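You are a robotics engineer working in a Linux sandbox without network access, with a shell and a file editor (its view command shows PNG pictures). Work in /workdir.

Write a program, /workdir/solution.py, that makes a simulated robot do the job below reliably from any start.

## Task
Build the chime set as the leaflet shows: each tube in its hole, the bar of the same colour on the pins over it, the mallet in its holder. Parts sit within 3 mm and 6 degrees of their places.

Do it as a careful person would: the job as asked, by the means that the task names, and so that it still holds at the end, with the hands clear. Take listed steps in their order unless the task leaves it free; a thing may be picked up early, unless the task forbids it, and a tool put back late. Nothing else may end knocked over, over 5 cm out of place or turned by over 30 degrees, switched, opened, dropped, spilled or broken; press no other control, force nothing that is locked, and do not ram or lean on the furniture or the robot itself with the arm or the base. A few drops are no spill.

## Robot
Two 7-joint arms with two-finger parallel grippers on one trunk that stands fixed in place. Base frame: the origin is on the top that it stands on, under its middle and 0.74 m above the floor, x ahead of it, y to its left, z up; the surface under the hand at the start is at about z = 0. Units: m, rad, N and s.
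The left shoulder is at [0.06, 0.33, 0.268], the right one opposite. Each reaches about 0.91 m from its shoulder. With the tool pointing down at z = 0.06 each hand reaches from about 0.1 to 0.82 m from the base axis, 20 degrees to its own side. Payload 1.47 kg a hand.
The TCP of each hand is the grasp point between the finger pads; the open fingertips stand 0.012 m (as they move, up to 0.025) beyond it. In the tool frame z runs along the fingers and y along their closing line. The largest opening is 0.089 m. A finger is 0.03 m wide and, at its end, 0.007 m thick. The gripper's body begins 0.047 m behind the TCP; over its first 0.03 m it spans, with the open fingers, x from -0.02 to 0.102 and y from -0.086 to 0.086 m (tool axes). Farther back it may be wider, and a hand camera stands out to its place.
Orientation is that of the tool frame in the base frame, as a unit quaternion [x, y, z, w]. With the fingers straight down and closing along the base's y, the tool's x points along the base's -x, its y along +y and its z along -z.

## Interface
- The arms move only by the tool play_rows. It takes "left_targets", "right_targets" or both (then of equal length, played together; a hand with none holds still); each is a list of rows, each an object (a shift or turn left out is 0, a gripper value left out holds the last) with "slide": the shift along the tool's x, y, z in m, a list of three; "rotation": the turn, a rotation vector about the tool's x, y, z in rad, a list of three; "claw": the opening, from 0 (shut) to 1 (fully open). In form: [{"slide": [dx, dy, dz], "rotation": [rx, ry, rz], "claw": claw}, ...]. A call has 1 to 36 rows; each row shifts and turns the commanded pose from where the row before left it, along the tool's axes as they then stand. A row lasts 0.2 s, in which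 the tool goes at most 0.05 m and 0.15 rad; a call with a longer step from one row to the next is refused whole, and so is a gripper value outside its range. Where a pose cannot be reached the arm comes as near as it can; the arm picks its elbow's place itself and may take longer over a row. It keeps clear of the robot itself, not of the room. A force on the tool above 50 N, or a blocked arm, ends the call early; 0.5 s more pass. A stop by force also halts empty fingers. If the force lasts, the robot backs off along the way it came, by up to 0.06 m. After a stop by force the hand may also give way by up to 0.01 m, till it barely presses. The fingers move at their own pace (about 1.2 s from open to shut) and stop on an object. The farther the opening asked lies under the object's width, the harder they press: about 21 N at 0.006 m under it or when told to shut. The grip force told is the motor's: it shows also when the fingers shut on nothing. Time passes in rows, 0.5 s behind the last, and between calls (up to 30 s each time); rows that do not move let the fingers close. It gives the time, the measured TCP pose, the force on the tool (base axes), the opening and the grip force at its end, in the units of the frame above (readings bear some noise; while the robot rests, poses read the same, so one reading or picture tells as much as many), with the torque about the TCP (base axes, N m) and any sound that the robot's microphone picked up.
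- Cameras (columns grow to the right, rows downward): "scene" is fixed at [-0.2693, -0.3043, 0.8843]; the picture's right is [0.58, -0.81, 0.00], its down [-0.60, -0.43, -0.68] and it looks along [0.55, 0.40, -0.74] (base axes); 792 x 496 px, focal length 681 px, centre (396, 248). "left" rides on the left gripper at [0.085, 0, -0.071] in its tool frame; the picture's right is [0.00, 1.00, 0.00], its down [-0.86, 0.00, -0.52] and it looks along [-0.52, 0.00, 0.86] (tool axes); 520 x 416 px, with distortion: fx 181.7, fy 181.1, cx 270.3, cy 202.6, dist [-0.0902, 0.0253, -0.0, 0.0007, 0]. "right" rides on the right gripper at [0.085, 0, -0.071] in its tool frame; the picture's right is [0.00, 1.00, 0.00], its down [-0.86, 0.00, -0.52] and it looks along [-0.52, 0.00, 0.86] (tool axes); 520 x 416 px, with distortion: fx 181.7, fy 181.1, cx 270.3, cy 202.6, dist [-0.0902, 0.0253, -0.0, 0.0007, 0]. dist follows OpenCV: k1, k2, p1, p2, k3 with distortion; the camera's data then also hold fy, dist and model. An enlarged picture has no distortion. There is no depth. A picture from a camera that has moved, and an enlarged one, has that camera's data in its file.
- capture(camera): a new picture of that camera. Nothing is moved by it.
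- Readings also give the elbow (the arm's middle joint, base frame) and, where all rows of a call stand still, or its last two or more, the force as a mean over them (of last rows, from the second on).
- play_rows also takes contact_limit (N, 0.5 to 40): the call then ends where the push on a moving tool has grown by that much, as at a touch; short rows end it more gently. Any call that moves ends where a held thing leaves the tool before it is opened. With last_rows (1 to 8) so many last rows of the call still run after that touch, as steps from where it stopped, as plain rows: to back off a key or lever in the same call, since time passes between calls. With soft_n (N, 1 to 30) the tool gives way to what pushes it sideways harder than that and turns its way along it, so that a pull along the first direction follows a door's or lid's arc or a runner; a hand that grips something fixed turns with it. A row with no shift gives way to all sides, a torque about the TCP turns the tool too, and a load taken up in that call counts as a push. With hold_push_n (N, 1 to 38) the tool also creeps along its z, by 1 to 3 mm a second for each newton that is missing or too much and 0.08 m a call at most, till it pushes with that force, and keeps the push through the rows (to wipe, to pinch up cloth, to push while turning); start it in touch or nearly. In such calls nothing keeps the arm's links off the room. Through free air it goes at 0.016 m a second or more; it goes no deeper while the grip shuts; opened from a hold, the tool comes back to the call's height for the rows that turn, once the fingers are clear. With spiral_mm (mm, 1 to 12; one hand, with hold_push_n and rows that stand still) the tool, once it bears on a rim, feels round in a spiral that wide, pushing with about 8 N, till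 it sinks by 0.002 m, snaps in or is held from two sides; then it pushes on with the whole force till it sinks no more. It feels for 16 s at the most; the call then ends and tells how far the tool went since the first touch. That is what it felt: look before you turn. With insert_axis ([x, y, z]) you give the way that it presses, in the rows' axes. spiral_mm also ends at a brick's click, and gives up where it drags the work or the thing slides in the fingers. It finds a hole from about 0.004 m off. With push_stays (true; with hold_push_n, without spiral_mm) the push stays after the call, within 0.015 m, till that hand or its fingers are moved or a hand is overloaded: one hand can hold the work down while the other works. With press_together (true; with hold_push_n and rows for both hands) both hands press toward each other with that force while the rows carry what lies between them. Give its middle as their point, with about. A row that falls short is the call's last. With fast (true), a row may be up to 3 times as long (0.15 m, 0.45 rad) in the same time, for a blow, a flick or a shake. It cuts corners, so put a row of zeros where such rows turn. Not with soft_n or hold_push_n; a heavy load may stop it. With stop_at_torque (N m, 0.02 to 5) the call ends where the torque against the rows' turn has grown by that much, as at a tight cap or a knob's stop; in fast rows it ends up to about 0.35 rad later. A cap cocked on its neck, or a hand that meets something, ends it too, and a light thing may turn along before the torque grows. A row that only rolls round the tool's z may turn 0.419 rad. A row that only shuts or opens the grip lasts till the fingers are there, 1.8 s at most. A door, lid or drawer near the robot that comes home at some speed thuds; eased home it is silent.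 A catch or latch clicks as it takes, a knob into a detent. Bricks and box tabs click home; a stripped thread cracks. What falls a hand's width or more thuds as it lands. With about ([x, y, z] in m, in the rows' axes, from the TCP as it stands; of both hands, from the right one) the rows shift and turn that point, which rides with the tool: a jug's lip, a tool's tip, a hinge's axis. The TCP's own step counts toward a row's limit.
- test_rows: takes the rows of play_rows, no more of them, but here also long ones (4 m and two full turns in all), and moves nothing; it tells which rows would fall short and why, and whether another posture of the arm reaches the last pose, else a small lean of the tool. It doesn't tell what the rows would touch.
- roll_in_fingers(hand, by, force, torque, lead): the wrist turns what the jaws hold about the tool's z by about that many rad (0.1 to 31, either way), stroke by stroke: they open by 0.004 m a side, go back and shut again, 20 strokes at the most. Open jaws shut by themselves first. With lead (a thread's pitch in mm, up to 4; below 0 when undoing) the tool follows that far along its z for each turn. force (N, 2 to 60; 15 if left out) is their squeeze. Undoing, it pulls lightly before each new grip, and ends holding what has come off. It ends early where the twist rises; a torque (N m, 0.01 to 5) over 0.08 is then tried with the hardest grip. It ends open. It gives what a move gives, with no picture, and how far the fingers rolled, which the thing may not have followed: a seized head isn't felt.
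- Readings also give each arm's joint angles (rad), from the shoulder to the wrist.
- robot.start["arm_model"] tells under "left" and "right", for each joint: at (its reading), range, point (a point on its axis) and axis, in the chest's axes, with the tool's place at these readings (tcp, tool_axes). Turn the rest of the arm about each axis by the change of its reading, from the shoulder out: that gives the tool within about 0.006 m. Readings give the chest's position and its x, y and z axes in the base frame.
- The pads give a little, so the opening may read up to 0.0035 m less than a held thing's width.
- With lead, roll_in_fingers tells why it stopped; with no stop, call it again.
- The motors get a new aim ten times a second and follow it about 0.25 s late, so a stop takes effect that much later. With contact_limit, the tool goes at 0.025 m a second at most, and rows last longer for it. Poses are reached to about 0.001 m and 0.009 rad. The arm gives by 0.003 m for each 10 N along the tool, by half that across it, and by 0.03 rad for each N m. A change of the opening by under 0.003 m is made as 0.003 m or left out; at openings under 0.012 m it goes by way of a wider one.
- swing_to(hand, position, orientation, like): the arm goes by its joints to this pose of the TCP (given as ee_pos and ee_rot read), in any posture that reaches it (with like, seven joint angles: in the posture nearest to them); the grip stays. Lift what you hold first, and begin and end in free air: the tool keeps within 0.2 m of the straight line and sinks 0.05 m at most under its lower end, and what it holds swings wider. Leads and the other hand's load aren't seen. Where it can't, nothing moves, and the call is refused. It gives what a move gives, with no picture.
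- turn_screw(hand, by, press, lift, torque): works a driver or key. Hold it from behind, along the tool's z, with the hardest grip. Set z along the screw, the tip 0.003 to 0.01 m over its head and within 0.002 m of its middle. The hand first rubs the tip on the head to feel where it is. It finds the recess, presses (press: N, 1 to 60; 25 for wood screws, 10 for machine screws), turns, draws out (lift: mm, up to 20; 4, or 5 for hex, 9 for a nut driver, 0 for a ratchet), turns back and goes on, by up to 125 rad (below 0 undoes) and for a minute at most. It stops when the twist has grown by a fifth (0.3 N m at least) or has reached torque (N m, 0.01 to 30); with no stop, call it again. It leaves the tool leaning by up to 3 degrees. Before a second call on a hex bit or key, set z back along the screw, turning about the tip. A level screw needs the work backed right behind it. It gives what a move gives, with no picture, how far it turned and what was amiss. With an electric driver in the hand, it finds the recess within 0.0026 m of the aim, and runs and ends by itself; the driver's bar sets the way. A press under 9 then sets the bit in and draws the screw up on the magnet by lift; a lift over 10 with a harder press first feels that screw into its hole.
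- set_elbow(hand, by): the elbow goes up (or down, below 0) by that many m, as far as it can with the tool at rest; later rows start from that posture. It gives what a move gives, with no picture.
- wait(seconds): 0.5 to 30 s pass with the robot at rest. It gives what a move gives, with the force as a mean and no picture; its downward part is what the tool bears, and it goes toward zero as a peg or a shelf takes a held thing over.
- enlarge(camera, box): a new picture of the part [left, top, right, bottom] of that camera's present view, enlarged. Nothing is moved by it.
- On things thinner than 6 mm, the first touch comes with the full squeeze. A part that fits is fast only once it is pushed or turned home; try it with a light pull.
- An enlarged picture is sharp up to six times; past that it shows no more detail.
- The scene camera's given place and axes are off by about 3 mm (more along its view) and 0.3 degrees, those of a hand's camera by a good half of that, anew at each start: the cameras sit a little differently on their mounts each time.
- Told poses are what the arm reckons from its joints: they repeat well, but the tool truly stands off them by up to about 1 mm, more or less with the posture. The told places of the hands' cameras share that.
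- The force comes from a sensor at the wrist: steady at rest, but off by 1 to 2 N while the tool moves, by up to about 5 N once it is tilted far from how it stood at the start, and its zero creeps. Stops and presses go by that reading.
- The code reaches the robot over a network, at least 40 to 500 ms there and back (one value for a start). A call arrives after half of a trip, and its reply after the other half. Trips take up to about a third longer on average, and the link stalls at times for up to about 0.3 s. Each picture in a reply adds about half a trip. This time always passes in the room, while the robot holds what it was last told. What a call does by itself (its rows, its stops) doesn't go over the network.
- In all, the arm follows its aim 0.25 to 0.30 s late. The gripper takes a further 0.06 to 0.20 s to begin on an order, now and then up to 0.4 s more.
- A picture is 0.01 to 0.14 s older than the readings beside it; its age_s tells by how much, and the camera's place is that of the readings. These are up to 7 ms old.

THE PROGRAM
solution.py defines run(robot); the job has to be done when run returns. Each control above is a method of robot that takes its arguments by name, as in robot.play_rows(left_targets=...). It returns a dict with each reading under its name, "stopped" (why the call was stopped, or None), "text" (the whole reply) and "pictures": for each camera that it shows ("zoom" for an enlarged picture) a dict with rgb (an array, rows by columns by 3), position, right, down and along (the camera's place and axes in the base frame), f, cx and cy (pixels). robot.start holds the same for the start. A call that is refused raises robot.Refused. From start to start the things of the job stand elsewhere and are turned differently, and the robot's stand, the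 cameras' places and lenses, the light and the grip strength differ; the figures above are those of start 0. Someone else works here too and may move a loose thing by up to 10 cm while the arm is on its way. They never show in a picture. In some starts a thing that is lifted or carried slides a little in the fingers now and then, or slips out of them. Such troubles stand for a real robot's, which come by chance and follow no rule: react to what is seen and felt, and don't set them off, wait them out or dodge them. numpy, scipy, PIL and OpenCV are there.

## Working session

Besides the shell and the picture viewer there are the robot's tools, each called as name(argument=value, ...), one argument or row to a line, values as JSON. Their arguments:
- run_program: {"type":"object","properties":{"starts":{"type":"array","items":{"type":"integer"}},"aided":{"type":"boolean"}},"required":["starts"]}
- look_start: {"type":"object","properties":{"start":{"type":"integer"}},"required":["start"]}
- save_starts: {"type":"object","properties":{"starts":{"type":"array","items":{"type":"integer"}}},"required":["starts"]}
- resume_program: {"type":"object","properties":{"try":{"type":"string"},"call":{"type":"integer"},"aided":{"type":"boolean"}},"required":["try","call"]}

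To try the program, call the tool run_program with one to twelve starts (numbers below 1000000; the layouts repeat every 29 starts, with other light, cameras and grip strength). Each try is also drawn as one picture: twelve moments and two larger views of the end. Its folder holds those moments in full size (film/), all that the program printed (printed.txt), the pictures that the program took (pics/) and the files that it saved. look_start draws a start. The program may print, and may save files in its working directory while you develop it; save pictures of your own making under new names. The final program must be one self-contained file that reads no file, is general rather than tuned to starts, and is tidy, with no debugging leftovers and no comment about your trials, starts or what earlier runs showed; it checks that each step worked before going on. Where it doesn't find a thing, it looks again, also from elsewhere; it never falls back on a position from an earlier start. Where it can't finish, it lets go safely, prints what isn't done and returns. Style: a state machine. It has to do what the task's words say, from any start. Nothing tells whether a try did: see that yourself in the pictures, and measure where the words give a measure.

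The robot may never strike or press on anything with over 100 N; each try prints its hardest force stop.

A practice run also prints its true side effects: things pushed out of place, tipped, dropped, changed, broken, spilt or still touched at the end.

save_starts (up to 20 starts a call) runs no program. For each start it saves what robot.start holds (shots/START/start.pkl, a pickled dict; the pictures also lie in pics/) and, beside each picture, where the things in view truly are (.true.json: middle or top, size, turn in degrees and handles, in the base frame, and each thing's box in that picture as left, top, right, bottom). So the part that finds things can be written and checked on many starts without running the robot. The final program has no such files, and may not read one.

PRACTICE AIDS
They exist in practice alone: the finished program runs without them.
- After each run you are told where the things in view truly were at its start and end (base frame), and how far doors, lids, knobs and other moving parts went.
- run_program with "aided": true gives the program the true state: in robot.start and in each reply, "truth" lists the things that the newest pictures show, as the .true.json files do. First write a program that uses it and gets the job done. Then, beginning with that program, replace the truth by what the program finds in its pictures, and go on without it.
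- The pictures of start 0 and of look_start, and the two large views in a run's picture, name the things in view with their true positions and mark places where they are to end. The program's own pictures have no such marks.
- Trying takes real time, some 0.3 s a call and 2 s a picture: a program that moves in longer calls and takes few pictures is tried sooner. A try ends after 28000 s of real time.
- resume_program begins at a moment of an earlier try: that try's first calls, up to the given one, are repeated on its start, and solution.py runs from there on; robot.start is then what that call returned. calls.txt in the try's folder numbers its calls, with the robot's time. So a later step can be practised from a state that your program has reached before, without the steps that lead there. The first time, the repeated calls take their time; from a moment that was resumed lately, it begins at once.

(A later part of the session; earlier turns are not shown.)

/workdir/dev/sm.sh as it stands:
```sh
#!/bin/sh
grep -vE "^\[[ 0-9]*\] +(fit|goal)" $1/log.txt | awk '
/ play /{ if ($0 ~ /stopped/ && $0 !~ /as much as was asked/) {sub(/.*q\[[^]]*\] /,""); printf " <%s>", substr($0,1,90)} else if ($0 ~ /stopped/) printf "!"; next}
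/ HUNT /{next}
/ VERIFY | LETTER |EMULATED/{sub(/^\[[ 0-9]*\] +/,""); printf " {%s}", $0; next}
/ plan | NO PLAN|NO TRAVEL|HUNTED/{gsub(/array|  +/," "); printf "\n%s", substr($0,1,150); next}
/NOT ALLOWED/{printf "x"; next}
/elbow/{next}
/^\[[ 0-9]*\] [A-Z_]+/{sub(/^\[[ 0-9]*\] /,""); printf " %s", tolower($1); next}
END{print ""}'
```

```bash
cd /workdir; cat src/a_geometry.py src/b_things.py
```

```text
"""Builds the chime set: tubes into their holes, bars onto the pins, mallet into its holder.

Lengths are in millimetres and angles in radians; poses are 4x4 matrices in the base frame.
Things are found by fitting their outlines to the pictures of the hand cameras. Moves are
checked against a model of the room and by the robot's own row test before they are played.
"""
import contextlib
import functools
import itertools
from collections import namedtuple

import cv2
import numpy as np
from scipy import ndimage
from scipy.spatial.transform import Rotation

# ---------------------------------------------------------------- the kit

Note = namedtuple("Note", "colour hues tube_length bar_length pin_span hole_y")
NOTES = (
    Note("red", (-25, 14), 75, 158, 43.7, 90),
    Note("orange", (15, 37), 66, 149, 41.25, 45),
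    Note("yellow", (39, 70), 58, 141, 38.9, 0),
    Note("green", (78, 175), 48, 129, 35.7, -45),
    Note("blue", (195, 265), 42, 122, 33.7, -90),
)
WOOD_HUES = (18, 42)
BOARD_TOP, RACK_TOP, DECK_TOP = 12, 22, 86.5
HOLE_RADIUS, POST_RADIUS, POST_HEIGHT, PIN_TOP = 13.12, 6.3, 17.2, 29.5
HOLDER, HOLDER_RADIUS, HOLDER_DEPTH = np.array([50.0, -149, 4]), 4.7, 34
COLLAR_RADIUS, COLLAR_HEIGHT, BORE_RADIUS, TUBE_RADIUS, FILLET = 15.17, 12, 11.05, 12.5, 3.3
BAR_WIDTH, BAR_HEIGHT, BAR_HOLE_RADIUS = 26, 5, 2.75
BALL_RADIUS, SHAFT_RADIUS, SHAFT_LENGTH = 11.75, 3.95, 165

# ---------------------------------------------------------------- geometry

X, Y, Z = np.eye(3)
DOWN = np.diag([-1.0, 1.0, -1.0])


def unit(v):
    return v / np.maximum(np.linalg.norm(v, axis=-1, keepdims=True), 1e-9)


def turn(vector):
    return cv2.Rodrigues(np.array(vector, float))[0]


def turn_vector(matrix):
    sine = (matrix - matrix.T)[(2, 0, 1), (1, 2, 0)] / 2
    if np.trace(matrix) < -0.9:
        return cv2.Rodrigues(matrix)[0].ravel()
    return unit(sine) * np.arctan2(np.linalg.norm(sine), (np.trace(matrix) - 1) / 2)


def turned(order, *degrees):
    """Turns about the fixed axes, one after the other."""
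    return Rotation.from_euler(order, degrees, degrees=True).as_matrix()


def turn_between(a, b):
    """The least turn that takes direction a to direction b."""
    normal = np.cross(a, b)
    return turn(unit(normal) * np.arctan2(np.linalg.norm(normal), a @ b))


def wrap(angle):
    return (angle + np.pi) % (2 * np.pi) - np.pi


def heading(angle):
    return np.array([np.cos(angle), np.sin(angle), 0.0])


def pose(position, rotation=np.eye(3)):
    matrix = np.eye(4)
    matrix[:3, :3], matrix[:3, 3] = rotation, position
    return matrix


def shifted(matrix, shift):
    return pose(matrix[:3, 3] + shift, matrix[:3, :3])


def inverse(matrix):
    return pose(-matrix[:3, 3] @ matrix[:3, :3], matrix[:3, :3].T)


def apply(matrix, points):
    return np.asarray(points, float) @ matrix[:3, :3].T + matrix[:3, 3]


def distance(a, b):
    return np.linalg.norm(a[:3, 3] - b[:3, 3])


def tool_pose(position, yaw=0.0, pitch=0.0, roll=0.0):
    """With no turn the fingers point down, close along y, and the camera is on the robot's side."""
    return pose(position, turn(yaw * Z) @ turn(pitch * Y) @ turn(roll * X) @ DOWN)


def tool_angles(tool):
    r = tool[:3, :3] @ DOWN
    return np.array([np.arctan2(r[1, 0], r[0, 0]), -np.arcsin(r[2, 0]), np.arctan2(r[2, 1], r[2, 2])])


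def lean(tool):
    return np.arccos(np.clip(-tool[2, 2], -1, 1))


def blend(a, b, share):
    """The pose that lies a share of the way from a to b."""
    spin = turn_vector(b[:3, :3] @ a[:3, :3].T)
    return pose(a[:3, 3] + share * (b - a)[:3, 3], turn(share * spin) @ a[:3, :3])


def between(waypoints, step, angle):
    """Poses along straight legs through the waypoints, at most step and angle apart."""
    path = [waypoints[0]]
    for a, b in zip(waypoints, waypoints[1:]):
        shift, spin = b[:3, 3] - a[:3, 3], turn_vector(b[:3, :3] @ a[:3, :3].T)
        count = int(np.ceil(max(np.linalg.norm(shift) / step, np.linalg.norm(spin) / angle) - 1e-3))
        path += [pose(a[:3, 3] + shift * k / count, turn(spin * k / count) @ a[:3, :3]) for k in range(1, count + 1)]
    return path


def grid(step, reach_x, reach_y, reach_z=0):
    """Points in a box about the origin."""
    axes = [np.arange(-(r // step), r // step + 1) * step for r in (reach_x, reach_y, reach_z)]
    return np.stack(np.meshgrid(*axes, indexing="ij"), -1).reshape(-1, 3).astype(float)


Solid = namedtuple("Solid", "pose half round")


def box(x, y, z):
    """A box, given by its three ranges."""
    ranges = np.sort(np.array([x, y, z], float))
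    return Solid(pose(ranges.mean(1)), np.diff(ranges)[:, 0] / 2, False)


def cylinder(x, y, radius, z):
    return box((x - radius, x + radius), (y - radius, y + radius), z)._replace(round=True)


def rod(start, end, radius):
    start, end = np.array(start, float), np.array(end, float)
    half = np.array([radius, radius, np.linalg.norm(end - start) / 2 + radius])
    return Solid(pose((start + end) / 2, turn_between(Z, unit(end - start))), half, True)


def placed(matrix, solids, grow=0):
    return [Solid(matrix @ s.pose, s.half + grow, s.round) for s in solids]


def balls(solids, least=3.5):
    """Balls (x, y, z, radius) that fill the solids."""
    rows = []
    for solid in solids:
        radius = max(solid.half[0] if solid.round else solid.half.min(), least)
        spans = np.maximum(solid.half - radius, 0)
        axes = [np.linspace(-s, s, int(np.ceil(1.5 * s / radius)) + 1) for s in spans]
        rows += [[*apply(solid.pose, point), radius] for point in itertools.product(*axes)]
    return np.array(rows).reshape(-1, 4)


def as_balls(points):
    return np.column_stack([points, np.zeros(len(points))])


def carried(spheres, path):
    """Balls that ride on the tool, at each pose of a path."""
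    path = np.array(path)
    centres = spheres[:, :3] @ path[:, :3, :3].transpose(0, 2, 1) + path[:, None, :3, 3]
    return np.dstack([centres, np.tile(spheres[:, 3], (len(path), 1))])


def clearance(spheres, solids, horizon=30):
    """The least gap between each ball and the solids, up to the horizon."""
    flat = spheres.reshape(-1, 4)
    gaps = np.full(len(flat), float(horizon))
    low = (flat[:, :3] - flat[:, 3:]).min(0) - horizon
    high = (flat[:, :3] + flat[:, 3:]).max(0) + horizon
    for solid in solids:
        centre, rotation = solid.pose[:3, 3], solid.pose[:3, :3]
        extent = np.abs(rotation) @ solid.half
        if (centre + extent < low).any() or (centre - extent > high).any():
            continue
        x, y, z = np.abs(rotation.T @ (flat[:, :3] - centre).T)
        if solid.round:
            x = y = np.hypot(x, y) - solid.half[0]
            across = np.maximum(x, 0)
        else:
            x, y = x - solid.half[0], y - solid.half[1]
            across = np.hypot(np.maximum(x, 0), np.maximum(y, 0))
        z = z - solid.half[2]
        depth = np.minimum(np.maximum(np.maximum(x, y), z), 0)
        gaps = np.minimum(gaps, np.hypot(across, np.maximum(z, 0)) + depth - flat[:, 3])
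    return gaps.reshape(spheres.shape[:-1])


def hidden(eye, points, solids):
    """Which points have a solid between them and the eye."""
    covered = np.zeros(len(points), bool)
    for solid in solids:
        half, rotation = solid.half - 0.4, solid.pose[:3, :3]
        origin = (eye - solid.pose[:3, 3]) @ rotation
        rays = (points - eye) @ rotation + 1e-9
        a, b = (-half - origin) / rays, (half - origin) / rays
        enter, leave = np.minimum(a, b).max(1), np.maximum(a, b).min(1)
        if solid.round:
            square = (rays[:, :2] ** 2).sum(1)
            middle = -(rays[:, :2] @ origin[:2]) / square
            chord = np.sqrt(np.maximum(middle ** 2 - (origin[:2] @ origin[:2] - half[0] ** 2) / square, 0))
            enter, leave = np.maximum(enter, middle - chord), np.minimum(leave, middle + chord)
        covered |= (enter < leave) & (enter < 1) & (enter > 0)
    return covered


# ---------------------------------------------------------------- things and their outlines

# An edge point is a row: place, tangent, outward direction, and what tells inside from outside.
ANY, DARK, BRIGHT, TINT = range(4)


def arc(centre, radius, start, end, count, kind, outward=0):
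    angles = start + (np.arange(count) + 0.5) / count * (end - start)
    radial = np.stack([np.cos(angles), np.sin(angles), np.zeros(count)], 1)
    tangent = radial[:, [1, 0, 2]] * (-1, 1, 0)
    return np.column_stack([centre + radius * radial, tangent, radial + outward * Z, np.full(count, kind)])


def circle(centre, radius, count, kind):
    return arc(np.array(centre, float), radius, 0, 2 * np.pi, count, kind)


def line(start, end, outward, count, kind):
    start, end = np.array(start, float), np.array(end, float)
    points = start + np.outer((np.arange(count) + 0.5) / count, end - start)
    return np.column_stack([points, np.tile([*unit(end - start), *outward, kind], (count, 1))])


def cylinder_outline(x, y, radius, low, high, eye, count, kind):
    """The silhouette of a cylinder along z: the two sides, the high end and the low end."""
    facing = np.arctan2(eye[1] - y, eye[0] - x)
    spread = np.arccos(radius / max(np.hypot(eye[0] - x, eye[1] - y), radius))
    edges = []
    for side in (1, -1):
        outward = heading(facing + side * spread)
        foot = np.array([x, y, 0]) + radius * outward
        steps = int(np.clip(count * (high - low) / (3 * radius), 2, 1.5 * count))
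        edges.append(line(foot + low * Z, foot + high * Z, outward, steps, kind)[:steps if spread else 0])
    for z, sense in ((high, 1), (low, -1)):
        end = facing + (2 * np.pi - spread if sense * (eye[2] - z) > 0 else -spread)
        steps = int(count * abs(end - facing - spread) / np.pi)
        edges.append(arc(np.array([x, y, z]), radius, facing + spread, end, steps, kind, sense))
    return edges


def ball_outline(centre, radius, eye, count, kind):
    sight = eye - centre
    share = radius / np.linalg.norm(sight)
    edges = circle(share * radius * Z, radius * np.sqrt(1 - share ** 2), count, kind)
    return moved_edges(pose(centre, turn_between(Z, unit(sight))), edges)


def box_outline(half_x, half_y, height, eye, spacing):
    """The edges of a flat, coloured box whose top is at z = 0; a side that shows has two."""
    edges = []
    for outward, along, reach, span in ((X, Y, half_x, half_y), (Y, X, half_y, half_x)):
        for normal in (outward, -outward):
            start, end = (normal * reach + sense * along * (span - 2) for sense in (-1, 1))
            count = max(int(2 * span / spacing), 6)
            for z in (0, -height) if eye @ normal > reach else (0,):
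                edges.append(line(start + z * Z, end + z * Z, normal, count // (1 + (eye @ normal > reach)), TINT))
    return edges


def moved_edges(matrix, edges):
    rotation = matrix[:3, :3].T
    return np.column_stack([apply(matrix, edges[:, :3]), edges[:, 3:6] @ rotation,
                            edges[:, 6:9] @ rotation, edges[:, 9]])


class Thing:
    """Something with a body of solids and an outline, both in its own axes."""
    hues = WOOD_HUES
    least_share = 0  # so much of the outline has to show for a full score
    body = ()
    pose = None

    def solids(self, grow=0):
        return [] if self.pose is None else placed(self.pose, self.body, grow)


class Frame(Thing):
    """Origin: the middle hole, on the deck."""
    name = "frame"

    def __init__(self):
        self.posts = [(side * note.pin_span, note.hole_y) for note in NOTES for side in (1, -1)]
        self.body = [box((-68, 68), (-126, 126), (-12, 0)),
                     box((-68, 68), (124, 137), (-75, 6)), box((-68, 68), (-137, -124), (-75, 6)),
                     box((36, 64), (-161, -137), (-36, HOLDER[2]))]
        for x, y in self.posts:
            self.body += [cylinder(x, y, POST_RADIUS, (0, POST_HEIGHT)), cylinder(x, y, 2.4, (0, PIN_TOP))]

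    def outline(self, eye):
        edges = [circle((0, note.hole_y, 0), HOLE_RADIUS, 20, DARK) for note in NOTES]
        for x, y in self.posts:
            edges += cylinder_outline(x, y, POST_RADIUS, 0, POST_HEIGHT, eye, 5, DARK)
        return edges + [circle(HOLDER, HOLDER_RADIUS, 20, DARK)]


class Leaflet(Thing):
    """A folded card. Origin: the middle of its front foot; it leans back toward +x."""
    name = "leaflet"
    ridge = np.array([71.0, 0, 297])
    face = pose(ridge / 2, turn_between(Z, unit(ridge)))
    body = [*placed(face, [box((0, 8), (-210, 210), (-153, 153))]), box((40, 110), (-210, 210), (0, 150)),
            box((68, 95), (-210, 210), (0, 297))]

    def outline(self, eye):
        left, right = 210 * Y, -210 * Y
        return [line(left, left + self.ridge, Y, 30, BRIGHT), line(right, right + self.ridge, -Y, 30, BRIGHT),
                line(left + self.ridge, right + self.ridge, unit(self.ridge), 30, BRIGHT),
                line(left, right, -unit(self.ridge), 30, BRIGHT)]


class Bench(Thing):
    """The work board with its rack and the mallet's stand, and the furniture round it.

    Origin: on the table, under the frame's middle hole.
    """
    name = "bench"
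    leaflet = pose((116, -9, 0))
    stand, stand_top = np.array([55.0, -359, BOARD_TOP]), 52
    supports = [box((-900, 900), (-900, 900), (-100, 0)), box((-103, 103), (-407, 389), (-5, BOARD_TOP)),
                box((-41, -29), (160, 376), (0, RACK_TOP)), box((29, 41), (160, 376), (0, RACK_TOP))]
    body = [cylinder(*stand[:2], 12.5, (0, stand_top)), box((229, 400), (-900, 900), (0, 900)),
            box((182, 240), (-487, -451), (115, 455)), box((-60, 400), (595, 900), (0, 900)),
            box((135, 185), (-620, -570), (0, 900)), box((135, 185), (552, 600), (0, 900))]
    woodwork = [box((93, 106), (-410, 392), (0, 20)), box((-93, -106), (-410, 392), (0, 20)),
                box((-106, 106), (-410, -397), (0, 20)), box((-900, 900), (160, 900), (0, 60)),
                box((-75, 75), (-145, 145), (0, 300)), box((170, 900), (-900, 900), (0, 900))]


class Part(Thing):
    """A thing that goes onto the frame: foot first, down by travel from the mouth of its seat.

    Its colour shows at mark. rests() lists the ways it can rest on a level surface, the usual one first,
    each with the shifts over which a patch of its colour leaves its place open. tumbles() does the same
    for any pose that goes with a streak of its colour: its direction, and the slack along it.
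    """
    seat, foot, mark, travel = np.eye(4), np.zeros(3), np.zeros(3), 0
    lengthwise = Z
    aloft = 60  # with its middle higher than this it lies on top of something
    sidestep = -22  # how far beside its seat it is held so that the seat shows in the picture
    play = 4.5  # seen this near to its seat, at the seat's height, it can only be in it
    least_share = 0.6
    tries, snags = 0, ()


class Tube(Part):
    """Origin: the middle of the collar's top; z points from the foot to the collar."""
    sidestep = 0

    def __init__(self, note):
        self.name, self.hues = note.colour + " tube", note.hues
        self.length = note.tube_length
        self.body = [cylinder(0, 0, COLLAR_RADIUS, (-COLLAR_HEIGHT, 0)),
                     cylinder(0, 0, TUBE_RADIUS, (-self.length, -COLLAR_HEIGHT))]
        self.seat = pose((0, note.hole_y, COLLAR_HEIGHT))
        self.foot, self.mark, self.travel = -self.length * Z, -4 * Z, self.length - COLLAR_HEIGHT

    def lying(self, middle, direction):
        """The pose in which it lies on a surface at middle, with its collar toward the direction."""
        axis = unit(direction + Z * (COLLAR_RADIUS - TUBE_RADIUS) / self.travel)
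        foot = middle - direction * self.length / 2 + TUBE_RADIUS * Z
        return pose(foot + axis * self.length, turn_between(Z, axis))

    def rests(self):
        lying = [self.lying(np.zeros(3), heading(angle)) for angle in np.radians(np.arange(0, 360, 15))]
        return [(at, grid(2, 12, 12)) for at in (pose(self.length * Z), *lying, pose(np.zeros(3), DOWN))]

    def tumbles(self, *_):
        return [(turned("yz", tilt, yaw), grid(3, 6, 6, 9)) for tilt in range(0, 181, 15)
                for yaw in np.linspace(0, 360, int(24 * np.sin(np.radians(tilt))) + 1, endpoint=False)]

    def outline(self, eye):
        edges = cylinder_outline(0, 0, COLLAR_RADIUS, -COLLAR_HEIGHT, 0, eye, 20, TINT)
        side, other, _, foot = cylinder_outline(0, 0, TUBE_RADIUS, FILLET - self.length, -COLLAR_HEIGHT, eye, 12, ANY)
        radial = foot[:, 6:9] * (1, 1, 0)
        normals = unit(np.cross(foot[:, 3:6], foot[:, :3] - eye))
        foot[:, :3] += FILLET * (normals * np.sign((normals * foot[:, 6:9]).sum(1, keepdims=True)) - radial)
        edges += [side, other, foot]
        if unit(eye)[2] > 0.25:
            edges.append(circle((0, 0, 0), BORE_RADIUS, 28, DARK))
        return edges


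class Bar(Part):
    """Origin: the middle of the top; x runs along the bar."""
    least_share, lengthwise, aloft = 0.8, X, 26
    over = pose(-BAR_HEIGHT * Z, np.diag([1.0, -1, -1]))

    def __init__(self, note):
        self.name, self.hues = note.colour + " bar", note.hues
        self.length, self.pin_span = note.bar_length, note.pin_span
        self.body = [box((-self.length / 2, self.length / 2), (-BAR_WIDTH / 2, BAR_WIDTH / 2), (-BAR_HEIGHT, 0))]
        self.seat = pose((0, note.hole_y, POST_HEIGHT + BAR_HEIGHT))
        self.foot, self.travel = -BAR_HEIGHT * Z, PIN_TOP - POST_HEIGHT

    def rests(self):
        turns = [turn(angle * Z) for angle in np.radians(np.arange(0, 180, 5))]
        return [(pose(BAR_HEIGHT * Z, spin), grid(2.5, 70, 10) @ spin.T) for spin in turns]

    def tumbles(self, pitch, yaw, slack):
        shifts = grid(1, slack / 5, 2, 4) * (5, 3, 3) @ turned("yz", pitch, yaw).T
        return [(turned("xyz", roll, pitch + nod, yaw), shifts) for nod in (-4, 0, 4) for roll in range(-75, 91, 15)]

    def outline(self, eye):
        if eye[2] < -BAR_HEIGHT / 2:
            return [moved_edges(self.over, edges) for edges in self.outline(apply(self.over, eye))]
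        edges = box_outline(self.length / 2, BAR_WIDTH / 2, BAR_HEIGHT, eye, 5)
        return edges + [circle((side * self.pin_span, 0, 0), BAR_HOLE_RADIUS, 12, ANY) for side in (1, -1)]


class Mallet(Part):
    """Origin: the middle of the ball; z points from the shaft's foot to the ball."""
    name = "mallet"
    length, play = SHAFT_LENGTH, 5.2
    body = [cylinder(0, 0, SHAFT_RADIUS, (-length, 0)),
            *[cylinder(0, 0, np.sqrt(BALL_RADIUS ** 2 - z ** 2), (-z, z)) for z in (2, 7, 11)]]
    seat = pose(HOLDER + Z * (length - HOLDER_DEPTH))
    foot, mark, travel = -length * Z, -length / 2 * Z, HOLDER_DEPTH

    def rests(self):
        lying = turn_between(Z, unit(np.array([self.length, 0, BALL_RADIUS - SHAFT_RADIUS])))
        turns = [turn(angle * Z) for angle in np.radians(np.arange(0, 360, 4))]
        return [(pose(BALL_RADIUS * Z, spin @ lying), grid(2.5, 80, 5) @ spin.T) for spin in turns]

    def tumbles(self, pitch, yaw, slack):
        shifts = grid(1, slack / 3, 2, 3) * (3, 2, 2) @ turned("yz", pitch, yaw).T
        return [(turned("yz", pitch + nod + sense, yaw + shake), shifts)
                for nod, shake, sense in itertools.product((-3, 0, 3), (-2, 0, 2), (90, -90))]

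    def outline(self, eye):
        side, other, _, foot = cylinder_outline(0, 0, SHAFT_RADIUS, -self.length, -BALL_RADIUS, eye, 16, ANY)
        return [ball_outline(np.zeros(3), BALL_RADIUS, eye, 32, DARK), side, other, foot]


def fingertip(gap):
    """How far the fingertips stand beyond the TCP at this opening."""
    return np.sqrt(55 ** 2 - (gap / 2 - 9) ** 2) - 29.7


def hand_body(gap):
    """The gripper in its tool frame: housing, camera, pads, finger backs and links."""
    tip, inner, swing = fingertip(gap), gap / 2, np.arcsin((gap / 2 - 9) / 55) + 0.385
    links = np.array([(0, 35, -91), (0, 35 + 50.5 * np.sin(swing), 50.5 * np.cos(swing) - 91),
                      (0, inner + 26, tip - 61), (0, inner + 10, tip - 46)])
    solids = [box((-22, 22), (-51, 51), (-47, -95)), box((-31, 31), (-55, 55), (-70, -135)),
              box((-40, 40), (-50, 50), (-100, -200)), box((-58, -30), (-17, 17), (-78, -123)),
              box((72, 111), (-16, 16), (-61, -98)), rod((35, 0, -120), (78, 0, -90), 12)]
    for side in (1, -1):
        joints = links * (1, side, 1)
        solids += [box((-15, 15), (side * inner, side * (inner + 7)), (tip - 39, tip)),
                   box((-8, 8), (side * (inner + 4), side * (inner + 14.5)), (tip - 45, tip - 8))]
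        solids += [rod(a, b, 6.3) for a, b in zip(joints, joints[1:])]
        solids += [rod(joints[-1] + x * X, (x, side * 24, -64), 7) for x in (-7, 7)]
    return solids
```

```bash
cd /workdir; cat src/d_arm.py; cat dev/st.py dev/p1.py dev/sq.sh; ls runs/029_start109 runs/029_start109/film
```

```text
# ---------------------------------------------------------------- the arms

FULL_OPENING = 89
CAMERA_PLACE = np.array([85.0, 0, -71])
CAMERA_AXES = np.array([[0, 1, 0], [-0.8553, 0, -0.5182], [-0.5182, 0, 0.8553]]).T
PARKED_JOINTS = np.array([-0.57, -0.75, 0, 2.34, 0, 1.55, 1.0])
WRIST = [cylinder(0, 0, 46, (-170, -315))]
MAST = [cylinder(0, 0, 47, (0, 95)), box((-90, 72), (-27, 27), (90, 118)), rod((-10, 0, 120), (-164, 0, 700), 24)]
STAND = MAST + [cylinder(60, y, radius, z) for y in (330, -330) for radius, z in ((64, (0, 12)), (54, (0, 330)))]
# Balls round the forearm: how far back from the wrist, out along the elbow's axis, out along the wrist's, radius.
FOREARM = np.array([(290, 85, 0, 48), (235, 75, 0, 48), (225, 0, 0, 48), (165, 0, 0, 44),
                    (105, 0, 20, 46), (60, 0, 68, 42), (0, 0, 68, 44), (0, 0, 0, 46)])


def rows_along(path, gap=None):
    """The rows that take the tool along a path of poses."""
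    rows = []
    for a, b in zip(path, path[1:]):
        step = inverse(a) @ b
        rows.append({"slide": (step[:3, 3] / 1000).round(6).tolist(), "rotation": turn_vector(step[:3, :3]).round(6).tolist()})
        if gap is not None:
            rows[-1]["claw"] = min(gap / FULL_OPENING, 1)
    return rows


class Arm:
    """One arm: its readings, its kinematics, its moves and its camera."""

    def __init__(self, robot, side):
        self.robot, self.side = robot, side
        model = robot.start["arm_model"][side]
        chest = pose(1000 * np.array(robot.start["chest position"]), np.array(robot.start["chest axes"]).T)
        self.rest_joints, self.limits = np.array(model["at"]), np.array(model["range"])
        self.range = self.limits + (0.1, -0.1)
        self.limits[(0, 2, 3), :] += (-0.3, 0.3)  # the robot gets round these limits by swinging the elbow aside
        self.limits[5, 0] = -0.05  # past this the wrist flips over
        self.axes = unit(np.array(model["axis"]) @ chest[:3, :3].T)
        self.points = apply(chest, 1000 * np.array(model["point"]))
        self.rest_tool = chest @ pose(1000 * np.array(model["tcp"]), turn(turn_vector(np.array(model["tool_axes"]).T)))
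        self.shoulder, self.sign = self.points[1], 1 if side == "left" else -1
        self.parking = tool_pose((280, self.sign * 478, 340), -self.sign * np.pi / 2)
        self.lens = {k: v for k, v in robot.start["pictures"][side].items() if k not in ("position", "right", "down", "along")}
        self.bias = np.zeros(6)
        self.aim = None
        self.read(robot.start)

    def read(self, reply):
        side = self.side
        self.tool = pose(1000 * np.array(reply[side + "_ee_pos"]), Rotation.from_quat(reply[side + "_ee_rot"]).as_matrix())
        self.joints = np.array(reply[side + "_joint angles"])
        self.gap = 1000 * reply[side + "_finger_gap"]
        self.force = np.array(reply[side + "_contact_force"])
        # Rows start from the commanded pose, about which the measured one scatters.
        steady = self.aim is not None and not reply["stopped"] and distance(self.aim, self.tool) < 3
        self.aim = blend(self.aim, self.tool, 0.5) if steady else self.tool
        return reply["stopped"]

    def parked(self):
        return distance(self.tool, self.parking) < 5

    def holds(self, width):
        return max(width - 5, 1.5) < self.gap < width + 4

    def kinematics(self, joints):
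        """The tool's pose, and the points and axes of the joints."""
        rotation, shift = np.eye(3), np.zeros(3)
        points, axes = np.empty((7, 3)), np.empty((7, 3))
        for k, change in enumerate(joints - self.rest_joints):
            points[k], axes[k] = rotation @ self.points[k] + shift, rotation @ self.axes[k]
            rotation = rotation @ turn(self.axes[k] * change)
            shift = points[k] - rotation @ self.points[k]
        return pose(shift, rotation) @ self.rest_tool, points, axes

    def posture(self, joints):
        """The tool's pose, and balls round the forearm and the elbow."""
        tool, points, axes = self.kinematics(joints)
        elbow, wrist = points[3], points[5]
        ways = np.array([axes[4] * np.sign(axes[4] @ (elbow - wrist)), self.sign * axes[3], self.sign * axes[5]])
        return tool, np.vstack([np.column_stack([wrist + FOREARM[:, :3] @ ways, FOREARM[:, 3]]),
                                [[*(elbow + out * ways[1]), 50] for out in (-35, 30, 85)]])

    def track(self, joints, target):
        """The joints after the least change that takes the tool to a nearby target."""
        for _ in range(6):
            tool, points, axes = self.kinematics(joints)
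            error = np.r_[(target - tool)[:3, 3] / 1000, turn_vector(target[:3, :3] @ tool[:3, :3].T)]
            slopes = np.hstack([np.cross(axes, tool[:3, 3] - points) / 1000, axes]).T
            change = slopes.T @ np.linalg.solve(slopes @ slopes.T + 1e-4 * np.eye(6), error)
            size = np.abs(change).max()
            joints = joints + change / max(size / 0.17, 1)
            if size < 0.17:
                break
        return joints

    def follow(self, joints, waypoints):
        """The joints at the end of a move and balls round the links on the way, or None if out of reach."""
        low, high = np.minimum(self.limits[:, 0] + 0.08, joints - 0.02), np.maximum(self.limits[:, 1] - 0.08, joints + 0.02)
        links = []
        for target in between(waypoints, 25, 0.12):
            joints = self.track(joints, target)
            tool, spheres = self.posture(joints)
            if (joints < low).any() or (joints > high).any() or distance(tool, target) > 10:
                return None
            links.append(spheres)
        return joints, np.vstack(links)

    def outward(self, tool):
        """From the shoulder to the wrist, seen from above."""
        return (tool[:3, 3] - 200 * tool[:3, 2] - self.shoulder)[:2]

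    def twist(self, tool):
        """How far the hand is turned from the middle of its range, in which the camera faces away from the shoulder."""
        x, y = self.outward(tool)
        return wrap(tool_angles(tool)[0] + np.pi - np.arctan2(y, x))

    def turns(self, joints, start, goal):
        """The changes of yaw, pitch and roll from start to goal that do not wind the wrist up; the best first."""
        change = wrap(tool_angles(goal) - tool_angles(start))
        wound = self.sign * joints[6] + wrap(self.twist(start) - self.sign * joints[6])
        a, b = self.outward(start), self.outward(goal)
        sweep = np.arctan2(b[1], b[0]) - np.arctan2(a[1], a[0])
        twist = self.twist(goal)
        ends = sorted((twist, twist - 2 * np.pi * np.sign(twist)),
                      key=lambda end: abs(end - wound) + 8 * max(abs(end) - 2.6, 0))
        return [np.array([end - wound + sweep, *change[1:]]) for end in ends if abs(end) < 3.5]

    def effort(self, tool):
        """How awkward a pose is: very near or far, or with the camera toward the arm's own base."""
        reach, twist = np.linalg.norm(self.outward(tool)), abs(self.twist(tool))
        return max(200 - reach, 0) / 50 + max(reach - 450, 0) / 150 + 0.08 * twist ** 2 + 1.5 * max(twist - 2.3, 0)

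    def raise_elbow(self):
        """Undoes the sideways drift of the elbow; far from the shoulder that would wind the arm up."""
        if abs(self.joints[2]) > 0.6 and np.linalg.norm(self.outward(self.tool)) < 400:
            with contextlib.suppress(self.robot.Refused):
                self.read(self.robot.set_elbow(hand=self.side, by=0.3))

    def swing(self, postures):
        """Goes by the joints through these postures; False if the robot refuses one."""
        for joints in postures:
            tool = self.kinematics(joints)[0]
            try:
                reply = self.robot.swing_to(hand=self.side, position=(tool[:3, 3] / 1000).tolist(), like=joints.tolist(),
                                            orientation=Rotation.from_matrix(tool[:3, :3]).as_quat().tolist())
            except self.robot.Refused:
                return False
            if self.read(reply) or np.abs(self.joints - joints).max() > 0.3:
                return False
        return True

    def allows(self, waypoints):
        """Asks the robot whether the arm gets through these poses."""
        rows = rows_along(between([self.aim] + waypoints, 500, 1.5))
        try:
            return not rows or "every row is in reach" in self.robot.test_rows(**{self.side + "_targets": rows})
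        except self.robot.Refused:
            return False

    def play(self, path, gap=None, **options):
        """Plays a row to each pose of a path; returns why the robot stopped early, if it did."""
        for first in range(0, len(path), 36):
            stretch = [self.aim, *path[first:first + 36]]
            self.aim = stretch[-1]
            stopped = self.read(self.robot.play_rows(**{self.side + "_targets": rows_along(stretch, gap)}, **options))
            if stopped:
                return stopped
        return None

    def move(self, waypoints, step=42, gap=None, **options):
        """Goes through the waypoints, pausing at each corner so that it is not cut."""
        path = [self.aim]
        for waypoint in waypoints:
            leg = between([path[-1], waypoint], step, 0.14)[1:]
            if leg and len(path) > 1 and unit((waypoint - path[-1])[:3, 3]) @ unit((path[-1] - path[-2])[:3, 3]) < 0.8:
                path.append(path[-1])
            path += leg
        return self.play(path[1:], gap, **options)

    def set_gap(self, gap):
        return self.play([self.aim], gap)

    def look(self, points, least_span=0.0):
        """A picture enlarged to the part of the view in which the points lie; None if they are outside it."""
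        axes = self.tool[:3, :3] @ CAMERA_AXES
        whole = View(dict(self.lens, position=apply(self.tool, CAMERA_PLACE) / 1000,
                          right=axes[:, 0], down=axes[:, 1], along=axes[:, 2]), self.bias)
        pixels = np.clip(whole.project(np.array(points, float)), 0, whole.size)
        low, high = pixels.min(0), pixels.max(0)
        if (high - low).min() < 2:
            return None
        half = whole.size / 2 * np.clip(((high - low) / whole.size).max(), max(least_span, 1 / 6), 1)
        middle = np.clip((low + high) / 2, half, whole.size - half)
        if half[0] > 0.4 * whole.size[0]:
            picture = self.robot.capture(camera=self.side)["pictures"][self.side]
        else:
            window = np.r_[middle - half, middle + half].round().astype(int).tolist()
            picture = self.robot.enlarge(camera=self.side, box=window)["pictures"]["zoom"]
        return View(picture, self.bias, placed(self.tool, hand_body(self.gap), 1))


from vw import *
def restore(run,i):
    V,S=loadrun(run); s=S[i]; bay=mkbay(s); k=int(run.split('.')[1])%29
    class Rb: start=pickle.load(open(f'/workdir/shots/{k}/start.pkl','rb'))
    arms={side:Arm(Rb,side) for side in('left','right')}
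    for side,a in arms.items(): a.tool,a.joints,a.gap,a.bias=s['arms'][side]; a.aim=a.tool
    return bay,arms,V,S
def blame(bay,spheres,part=None):
    out=[]
    for name,sol in [(t.name,t.solids()) for t in(bay.bench,bay.frame,bay.leaflet,*bay.parts) if t is not part]+[('supports',bay.supports()),('mast',MAST),('stand',STAND[3:])]:
        if sol:
            g=clearance(spheres,sol).min()
            if g<14: out.append(f'{name}:{g:.0f}')
    return out
from lib import *
import pickle, truth
def world(k):
    T=truth.things(k); bay=Bay(); b=1000*np.array(T['chime work board']['centre'])
    bay.bench.pose=pose((b[0],b[1]+9,0)); bay.frame.pose=pose((b[0],b[1]+9,87))
    l=1000*np.array(T['chime set leaflet']['centre']); bay.leaflet.pose=pose((l[0]-55,l[1],0))
    for n,t,br in zip(NOTES,bay.tubes,bay.bars):
        d=T['tube '+n.colour]; c=1000*np.array(d['centre'])
        if d['tilt']<20: t.pose=pose((c[0],c[1],1000*d['foot_top_z'][1]))
        else:
            u=heading(np.radians(d['yaw']-90)); out=(c-b)*(1,0,0) if abs(c[0]-b[0])>100 else (c-b)*(0,1,0)
            t.pose=t.lying(c*(1,1,0),u*np.sign(u@out))
        br.pose=pose((b[0],b[1]+dict(orange=189,green=233,red=277,blue=321,yellow=365)[n.colour],27))
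    bay.mallet.pose=pose((b[0]+55,b[1]-350,177))
    return bay
def planar(arm):
    if abs(arm.joints[2])<.6: return
    j=arm.joints
    for _ in range(60):
        t,p,ax=arm.kinematics(j); J=np.hstack([np.cross(ax,t[:3,3]-p)/1000,ax]).T; n=np.linalg.svd(J)[2][-1]
        n*=np.sign(n[:3]@np.cross(ax[:3],p[3]-p[:3])[:,2]); k=arm.track(j+.06*n,arm.tool)
        if arm.kinematics(k)[1][3,2]<=p[3,2] or (np.abs(k)[[0,2,4,6]]>3).any() or k[3]>max(3.1,j[3]) or k[1]<-2: break
        j=k
    arm.joints=j
def sim(arm,w):
    f=arm.follow(arm.joints,[arm.tool]+w); assert f is not None
    arm.joints=f[0]; arm.tool=w[-1]
def goto(bay,arm,g):
    r=next(bay.routes(arm,arm.joints,arm.tool,g,hand_balls(arm.gap)),None)
    if r is None: print('  NO ROUTE',arm.side,arm.tool[:3,3],g[:3,3]); return
    sim(arm,r[0]); return True
def ang(t): return np.degrees(tool_angles(t)).round().astype(int)
if __name__=='__main__':
  for k in map(int,sys.argv[1:]):
    class Rb: start=pickle.load(open(f'/workdir/shots/{k}/start.pkl','rb'))
    arms=[Arm(Rb,s) for s in('left','right')]; bay=world(k); print('start',k)
    look={a.side:tool_pose(apply(bay.bench.pose,(-10,y,330)),np.pi) for a,y in zip(arms,(270,-230))}
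    for a in arms:
        sim(a,[tool_pose((280,a.tool[1,3],360))]); a.gap=40; goto(bay,a,look[a.side])
    order=sorted(bay.tubes,key=lambda t:-round(t.pose[2,2]))+[bay.bars[i] for i in (3,1,0,4,2)]+[bay.mallet]
    for part in order:
        for _ in range(4):
            t=time.time(); pl=bay.plan(arms,part,lambda a,w:all(o is a or o.parked() or goto(bay,o,o.parking) for o in arms))
            if not pl: print('  FAIL',part.name,part.pose[:3,3]); break
            a,g=pl.arm,pl.grip; lift=bay.lift(part,g.tool); sim(a,pl.route+[g.tool]); q=a.joints; sim(a,lift)
            goal,route=next(bay.carries(a,a.joints,a.tool,part,g,bay.goals(a,part,pl.kind,g)))
            gap=bay.room(hand_balls(g.opening),[g.tool],part)[0]
            sim(a,route+[goal.tool]); part.pose=bay.seat(part) if pl.kind==SEAT else goal.tool@g.held
            if len(sys.argv)<4 or abs(a.joints[2])>1.2 or abs(q[2])>1.2 or pl.kind!=SEAT or g.cost>1.5 and isinstance(part,Tube) or time.time()-t>3: print(f'  {part.name:12s} {a.side:5s} {pl.kind:8s} at{g.tool[:3,3].round()} {ang(g.tool)} w{g.width:.0f}/{g.opening:.0f} gap{gap:.1f} c{g.cost:.1f} -> {goal.tool[:3,3].round()} {ang(goal.tool)} h{max(w[2,3] for w in route):.0f} q{q.round(1)} {time.time()-t:.1f}s')
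            sim(a,[backed(goal.tool,HOVER)]); planar(a)
            if pl.kind==SEAT: break
#!/bin/sh
# like sm.sh but without uneventful picks; repeated NO TRAVEL lines are folded
/workdir/dev/sm.sh $1 | sed -E 's/approach grasp carry align lower!? release( e)? choose/OK/; s/ [0-9.]+s / /; s/x{4,}/xxxx/g; s/stopped in row [0-9]+ \([a-z ]+\): //g; s/; the commanded pose is now[^>]*//g' | grep -vE "seat at.* OKx*$" | awk '/NO TRAVEL|NO PLAN/{k=substr($0,13,50); if (k in seen) next; seen[k]=1} {print}'
runs/029_start109:
calls.txt
film
film.png
log.txt
pics
printed.txt
solution.py
views.pkl

runs/029_start109/film:
00_0s.png
01_38s.png
02_61s.png
03_97s.png
04_142s.png
05_184s.png
06_286s.png
07_367s.png
08_518s.png
09_700s.png
10_753s.png
11_853s.png
```

```bash
cd /workdir; dev/sm.sh runs/029_start109 | cut -c1-300 | head -40; cat dev/vw.py; for k in 100 101 102 103 104 105 106 107 108 110 111; do echo == $k; dev/sq.sh runs/029_start$k | cut -c1-260 | tail -n +2 | head -20; done
```

```text
 find_frame survey choose
[ 81 53] plan orange tube right seat at[335.3 -68.7 88.9] [-135 0 0] w30/42 c0.0 m12 1.3s approach grasp carry align lower release choose
[ 111 82] plan red tube right seat at[ 229.1 -106.8 98. ] [-135 0 0] w30/42 c0.0 m12 0.9s approach grasp carry align lower release choose
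[ 144 109] plan green tube right seat at[ 299.2 -132.9 71. ] [-135 0 0] w30/42 c0.0 m12 0.9s approach grasp carry align lower release choose
[ 174 134] plan yellow tube right seat at[ 250.1 -262.3 81. ] [180 0 0] w30/42 c0.0 m12 1.3s approach grasp carry align lower release choosexxxx
[ 226 173] NO PLAN blue tube [ 426.3 -102.5 16.2] z[46.8 32.8 4.8] yaw-50.2 19.7s
[ 227 173] NO PLAN to rescue blue tube {VERIFY v37 n4 blue tube q0.87 2}
[ 316 214] HUNTED blue tube [ 141. -241.7 16.1] z[46.8 32.8 5. ] yaw-50.0 [] [] choosexxxx
[ 334 233] NO PLAN blue tube [ 426.6 -102.2 16.1] z[46.7 32.8 5. ] yaw-50.0 18.2s
[ 336 233] NO PLAN to rescue blue tube {VERIFY v45 n4 blue tube q0.87 5}
[ 468 273] HUNTED blue tube [ 140.9 -241.4 16.1] z[46.7 32.8 4.9] yaw-50.0 [] [] choosexxxx
[ 488 292] NO PLAN blue tube [ 426.6 -101.9 16.1] z[46.7 32.9 4.9] yaw-50.0 20.5s
[ 490 292] NO PLAN to rescue blue tube {VERIFY v53 n4 blue tube q0.87 6}
[ 601 333] HUNTED blue tube [ 140.7 -241.9 16.2] z[46.8 32.7 4.8] yaw-46.8 [] [] choosexxxx
[ 620 353] NO PLAN blue tube [ 426.3 -102.4 16.2] z[46.8 32.7 4.8] yaw-46.8 18.7s
[ 621 353] NO PLAN to rescue blue tube {VERIFY v61 n4 blue tube q0.86 5}
[ 697 392] HUNTED blue tube [ 140.7 -241.9 16.1] z[46.8 32.7 4.9] yaw-50.2 [] [] choosexxxx
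[ 761 413] plan orange bar left seat at[364.3 324. 42.6] [ 0 0 -14] w26/38 c8.2 m12 64.0s approach grasp carry align lower align lower align lower align lower align lower align recover {VERIFY v80 n4 orange bar q0.98 11}
[ 931 558] HUNTED orange bar [ 0.4 27.9 99.2] z[ 4.8 57.1 0.1] yaw175.2 [] [] choose
[ 935 558] NO PLAN orange bar [285.7 167.2 99.2] z[ 4.7 57.1 0.1] yaw175.3 3.8s
[ 939 558] plan green bar left seat at[285.9 363.7 44.6] [180 0 0] w26/38 c1.7 m12 3.8s approach grasp carry align lower release choose
[ 976 601] NO PLAN orange bar [285.7 167.2 99.2] z[ 4.7 57.1 0.1] yaw175.3 3.9s
[ 981 601] plan red bar left seat at[285.9 407.8 44.7] [180 0 0] w26/38 c1.7 m12 5.0s approach grasp carry align lower release choose
[1018 633] NO PLAN orange bar [285.7 167.2 99.2] z[ 4.7 57.1 0.1] yaw175.3 4.1s
[1024 633] plan yellow bar left seat at[221.4 495.9 44.6] [180 0 0] w26/38 c4.9 m12 6.8s approach grasp carry align lower release choose
[1057 665] NO PLAN orange bar [285.7 167.2 99.2] z[ 4.7 57.1 0.1] yaw175.3 4.0s
[1066 665] plan orange bar left RESCUE aside None at[217.2 170.3 127.7] [175 0 0] c6.3 8.7s approach grasp carry set_down! recoverxxxxxxxxxxxx {VERIFY v101 n4 orange bar q0.91 0}
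[1180 744] HUNTED orange bar [ -28.3 -263.7 17.3] z[-0. -0. 57.3] yaw171.1 [] [] choose
[1182 744] plan orange bar right seat at[ 257.3 -124.4 38. ] [171 0 0] w26/38 c2.2 m12 2.1s approach grasp carry align {LETTER orange bar 0.05} carry align hand_over carry align lower release choose
[1270 816] plan mallet right seat at[ 340.7 -219.4 186.2] [-165 0 0] w24/36 c0.0 m12 4.5s approach grasp carry align lower nestle release choose check finish
from lib import *
import pickle
def rundir(n):
    a,_,b=str(n).partition('.'); return sorted(glob.glob(f'/workdir/runs/{int(a):03d}_start{b or "*"}'))[0]
def loadrun(n): return pickle.load(open(rundir(n)+'/views.pkl','rb'))
def mkview(o):
    v=View.__new__(View); v.__dict__.update({k:o[k] for k in('eye','axes','focal','centre','distortion','size')})
    v.rgb=cv2.imdecode(o['png'],1).astype(np.float32); v.layers={}; v.blinds=placed(o['tool'],hand_body(o['gap']),1); return v
_b=Bay(); THINGS={t.name:t for t in(_b.frame,_b.leaflet,*_b.parts)}
def mkbay(state):
    bay=Bay()
    for t in(bay.bench,bay.frame,bay.leaflet,*bay.parts): t.pose=state['poses'][t.name]
    return bay
if __name__=='__main__':
    V,S=loadrun(sys.argv[1]); ims=[]
    for k in map(int,sys.argv[2:]):
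        o=V[k]; v=mkview(o); best={}
        for f in o['fits']:
            if f[0] not in best or f[2]>best[f[0]][2]: best[f[0]]=f
        im=np.clip(v.rgb,0,255).astype(np.uint8)[:,:,::-1].copy()
        for name,at,q,st,sp,others in best.values():
            P,N,K=v.edges(THINGS[name],at,[Solid(*s) for s in others])
            for p,kk in zip(v.project(P),K): cv2.circle(im,tuple(np.round(p*16).astype(int).tolist()),16,[(255,255,0),(0,255,0),(255,0,0),(255,0,255)][kk],-1,cv2.LINE_AA,4)
        cv2.putText(im,f'{k} '+' '.join(f'{f[0]}:{f[2]:.2f}' for f in best.values()),(4,14),0,.45,(255,255,255),1,cv2.LINE_AA); ims.append(im)
    n=len(ims); mont(ims,'/workdir/view/m1.png',min(n,3 if n!=4 else 2) if n<10 else 4,1 if n<=4 else .8 if n<10 else .62)
== 100
[ 165 142] plan yellow tube right seat at[ 281.3 -206.6 81. ] [-165 0 0] w30/42 c0.1 m12 approach grasp carry <the held thing left the tool> recover {VERIFY v35 n4 yellow tube q0.94 10}
[ 293 201] HUNTED yellow tube [ 21.2 -406.8 27.6] z[ 18.7 -54.1 3.5] yaw17.0 [] [] choose
[ 297 201] plan red tube right stand up at[ 110.8 -153.1 32.1] [ 5 -28 0] w30/42 c1.0 m12 OK
[ 381 274] plan yellow tube right stand up at[ 305.4 -268.8 44. ] [109 -26 0] w30/42 c0.9 m12 approach grasp carry put_aside carryxxxx set_down! recover {VERIFY v50 n4 yellow tube q0.87 3}
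[ 572 384] HUNTED yellow tube [ -60.4 -291. 27.8] z[ 18.6 -54.1 3. ] yaw17.3 [] [] choose
[ 574 384] plan yellow tube right stand up at[ 224.1 -152.8 44.2] [-71 27 0] w30/42 c0.9 m12 OK
[ 769 577] plan yellow bar left seat at[284.9 494.3 44.7] [180 0 0] w26/38 c0.0 m12 approach grasp carry <the held thing left the tool> recover {VERIFY v81 n4 yellow bar q0.91 141}
[ 844 634] HUNTED yellow bar [ -0.6 352.6 27. ] z[-0. -0.1 57.3] yaw28.3 [] [] choose
[ 880 678] plan mallet right seat at[ 340.3 -221.8 186.2] [-165 0 0] w24/36 c0.0 m12 approach grasp carry align lower nestle release choose check finish
== 101
[ 563 391] plan mallet right seat at[ 337.7 -219.3 186.2] [-165 0 0] w24/36 c0.0 m12 approach grasp carry align lower nestle release choose check finish
== 102
[ 219 174] plan green tube right stand up at[124.7 -54.1 35.3] [ 7 -25 17] w30/37 c4.4 m12 OK
[ 611 428] plan mallet right seat at[ 342.3 -220.4 186.2] [-165 0 0] w24/36 c0.0 m12 approach grasp carry align lower nestle release choose check finish
== 103
[ 204 149] plan red tube right stand up at[ 103.2 -149.5 32.2] [ -2 -28 0] w30/42 c1.0 m12 approach grasp carry align carry align lower release recover {VERIFY v41 n4 red tube q0.77 6}
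[ 402 239] HUNTED red tube [-222.4 -288.1 15.8] z[-38.3 42.6 1.9] yaw40.1 [] [] choosexxxx
[ 451 260] plan red tube right stand up at[ 66.1 -195.6 35.2] [140 27 17] w30/42 c3.6 m12 OKxx
[ 798 447] plan red bar left seat at[285.6 358.2 44.7] [180 0 0] w26/38 c1.6 m12 approach grasp <the held thing left the tool> recover {VERIFY v64 n4 red bar q0.83 158}
[ 851 490] HUNTED red bar [ -0.5 268.7 27.2] z[ 0. -0.1 57.3] yaw-4.9 [] [] choose
[ 958 583] plan mallet right seat at[ 339.9 -269.5 186.2] [-165 0 0] w24/36 c0.0 m12 approach grasp carry align lower nestle release choose
[ 991 611] plan mallet right seat at[340.6 -58.6 231.2] [-120 0 0] w24/36 c0.0 m12 approach grasp carry align lower nestle release choose check finish
== 104
[ 491 316] plan blue bar left seat at[286.2 451.5 44.6] [-180 0 0] w26/38 c1.7 m12 approach grasp carry <the held thing left the tool> recover {VERIFY v53 n4 blue bar q0.99 122}
[ 556 365] HUNTED blue bar [ 1. 455.3 5.3] z[-0.1 0.2 57.3] yaw1.4 [] [] choose
[ 558 365] plan yellow bar left seat at[286.1 495.5 44.7] [-180 0 0] w26/38 c0.0 m12 approach grasp <the held thing left the tool> recover {VERIFY v62 n4 yellow bar q0.88 141}
[ 626 421] HUNTED yellow bar [ -0. 357.1 27.1] z[ 0.1 -0.1 57.3] yaw1.0 [] [] choose
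[ 663 456] plan blue bar left seat at[287. 593.6 26.1] [-179 0 0] w26/38 c2.2 m12 approach grasp carry align {LETTER blue bar 0.06} carry align hand_over carry align carry align lower release choose
[ 730 517] plan mallet right seat at[ 340.9 -220. 186.2] [-165 0 0] w24/36 c0.0 m12 approach grasp carry align lower nestle release choose
[ 759 546] plan mallet right seat at[341.8 -9.5 230.9] [-120 0 0] w24/36 c0.0 m12 approach grasp carry align lower nestle release choose check finish
== 105
[ 428 332] plan mallet right seat at[ 341.2 -170.1 186.2] [-150 0 0] w24/36 c0.0 m12 approach grasp carry align lower! align lower nestle release choose check finish
== 106
[ 210 176] plan yellow tube right stand up at[ 220. -332. 32.3] [ 83 -27 0] w30/42 c0.9 m12 OK
[ 242 205] plan yellow tube right seat at[ 284.1 -128.4 81. ] [-135 0 0] w30/42 c0.0 m12 approach grasp <the held thing left the tool> recover {VERIFY v41 n4 yellow tube q0.95 0}
[ 398 267] HUNTED yellow tube [ 1.8 -265.4 70.4] z[ 0. -0.1 57.3] yaw-0.1 [] [] choose
[ 722 506] plan mallet right seat at[ 338.4 -221.6 186.2] [-165 0 0] w24/36 c0.0 m12 approach grasp carry align lower nestle release choose check finish
== 107
[ 221 177] plan green tube left stand up at[138.1 84.6 32.4] [-21 -26 0] w30/42 c0.9 m12 OK
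[ 568 419] plan mallet right seat at[ 339.9 -221.6 186.2] [-165 0 0] w24/36 c0.0 m12 approach grasp carry align lower nestle release choose
[ 599 449] plan mallet right seat at[340.1 -10.3 230.9] [-120 0 0] w24/36 c0.0 m12 approach grasp carry align lower nestle release choose check finish
== 108
[ 132 108] plan red tube right seat at[ 145.3 -111.1 85.9] [-105 0 0] w30/42 c0.0 m12 approach grasp carry align align lower release choose
[ 364 181] plan yellow tube right lay down at[ 132.5 -223.8 32.3] [179 -26 0] w30/42 c0.9 m12 OKxxxx
[ 462 261] plan yellow tube left stand up at[ 212.6 -125.6 41.4] [ 90 -27 0] w25/37 c3.7 m12 OKxx
[ 767 494] plan mallet right seat at[ 337.2 -221.8 186.2] [-165 0 0] w24/36 c0.0 m12 approach grasp carry align lower nestle release choose
[ 794 521] plan mallet right seat at[335.7 -17.8 231.2] [-90 2 0] w24/36 c0.1 m12 approach grasp carry align lower! nestle release choose check finish
== 110
[ 235 178] plan blue tube left lay down at[133.7 -21. 32.7] [161 -5 0] w30/42 c0.2 m12 OK
[ 274 207] plan blue tube left stand up at[ 216.3 -147.2 44.5] [ 90 -25 0] w30/42 c0.9 m12 OK
[ 650 448] plan mallet right seat at[ 340.3 -221.1 186.2] [-165 0 0] w24/36 c0.0 m12 approach grasp carry align lower nestle release choose
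[ 684 479] plan mallet right seat at[340.8 -9. 230.9] [-105 -1 0] w24/36 c0.1 m12 approach grasp carry align lower nestle release choose check finish
== 111
[ 119 99] plan blue tube right seat at[ 130.1 -139.5 53. ] [-90 0 0] w30/42 c0.0 m12 approach choose
[ 126 104] plan blue tube right seat at[ 136.5 -139.3 65. ] [-105 0 0] w30/42 c0.0 m12 approach grasp recover {VERIFY v30 n4 blue tube q0.90 12}
[ 220 158] HUNTED blue tube [ -49.6 -218.1 54.1] z[ 0.1 -0.1 57.3] yaw-0.2 [] [] choose
[ 518 265] plan green tube right lay down at[ 388.2 -271. 32. ] [-14 -4 -15] w30/42 c1.6 m12 OKxx
[ 598 364] plan green tube right stand up at[ 136. -181. 42.6] [-179 56 0] w30/42 c2.0 m12 approach grasp carry <the held thing left the tool> recover {VERIFY v51 n4 green tube q0.83 1}
[ 715 449] HUNTED green tube [-139.7 -268.4 14. ] z[-55.1 -1.4 -15.6] yaw-3.1 [] [] choosexxx
[ 727 449] plan green tube right stand up at[ 91.7 -180. 30.9] [-178 53 0] w30/42 c1.9 m12 approach grasp carryx align lower! release choose
[1069 748] plan mallet right seat at[ 289.4 -268.8 186.2] [-165 0 0] w24/36 c0.0 m12 approach grasp carry align lower nestle release choose
[1116 781] plan mallet right seat at[290.4 -56.7 231. ] [-105 -1 0] w24/36 c0.0 m12 approach grasp carry align lower nestle release choose check finish
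```

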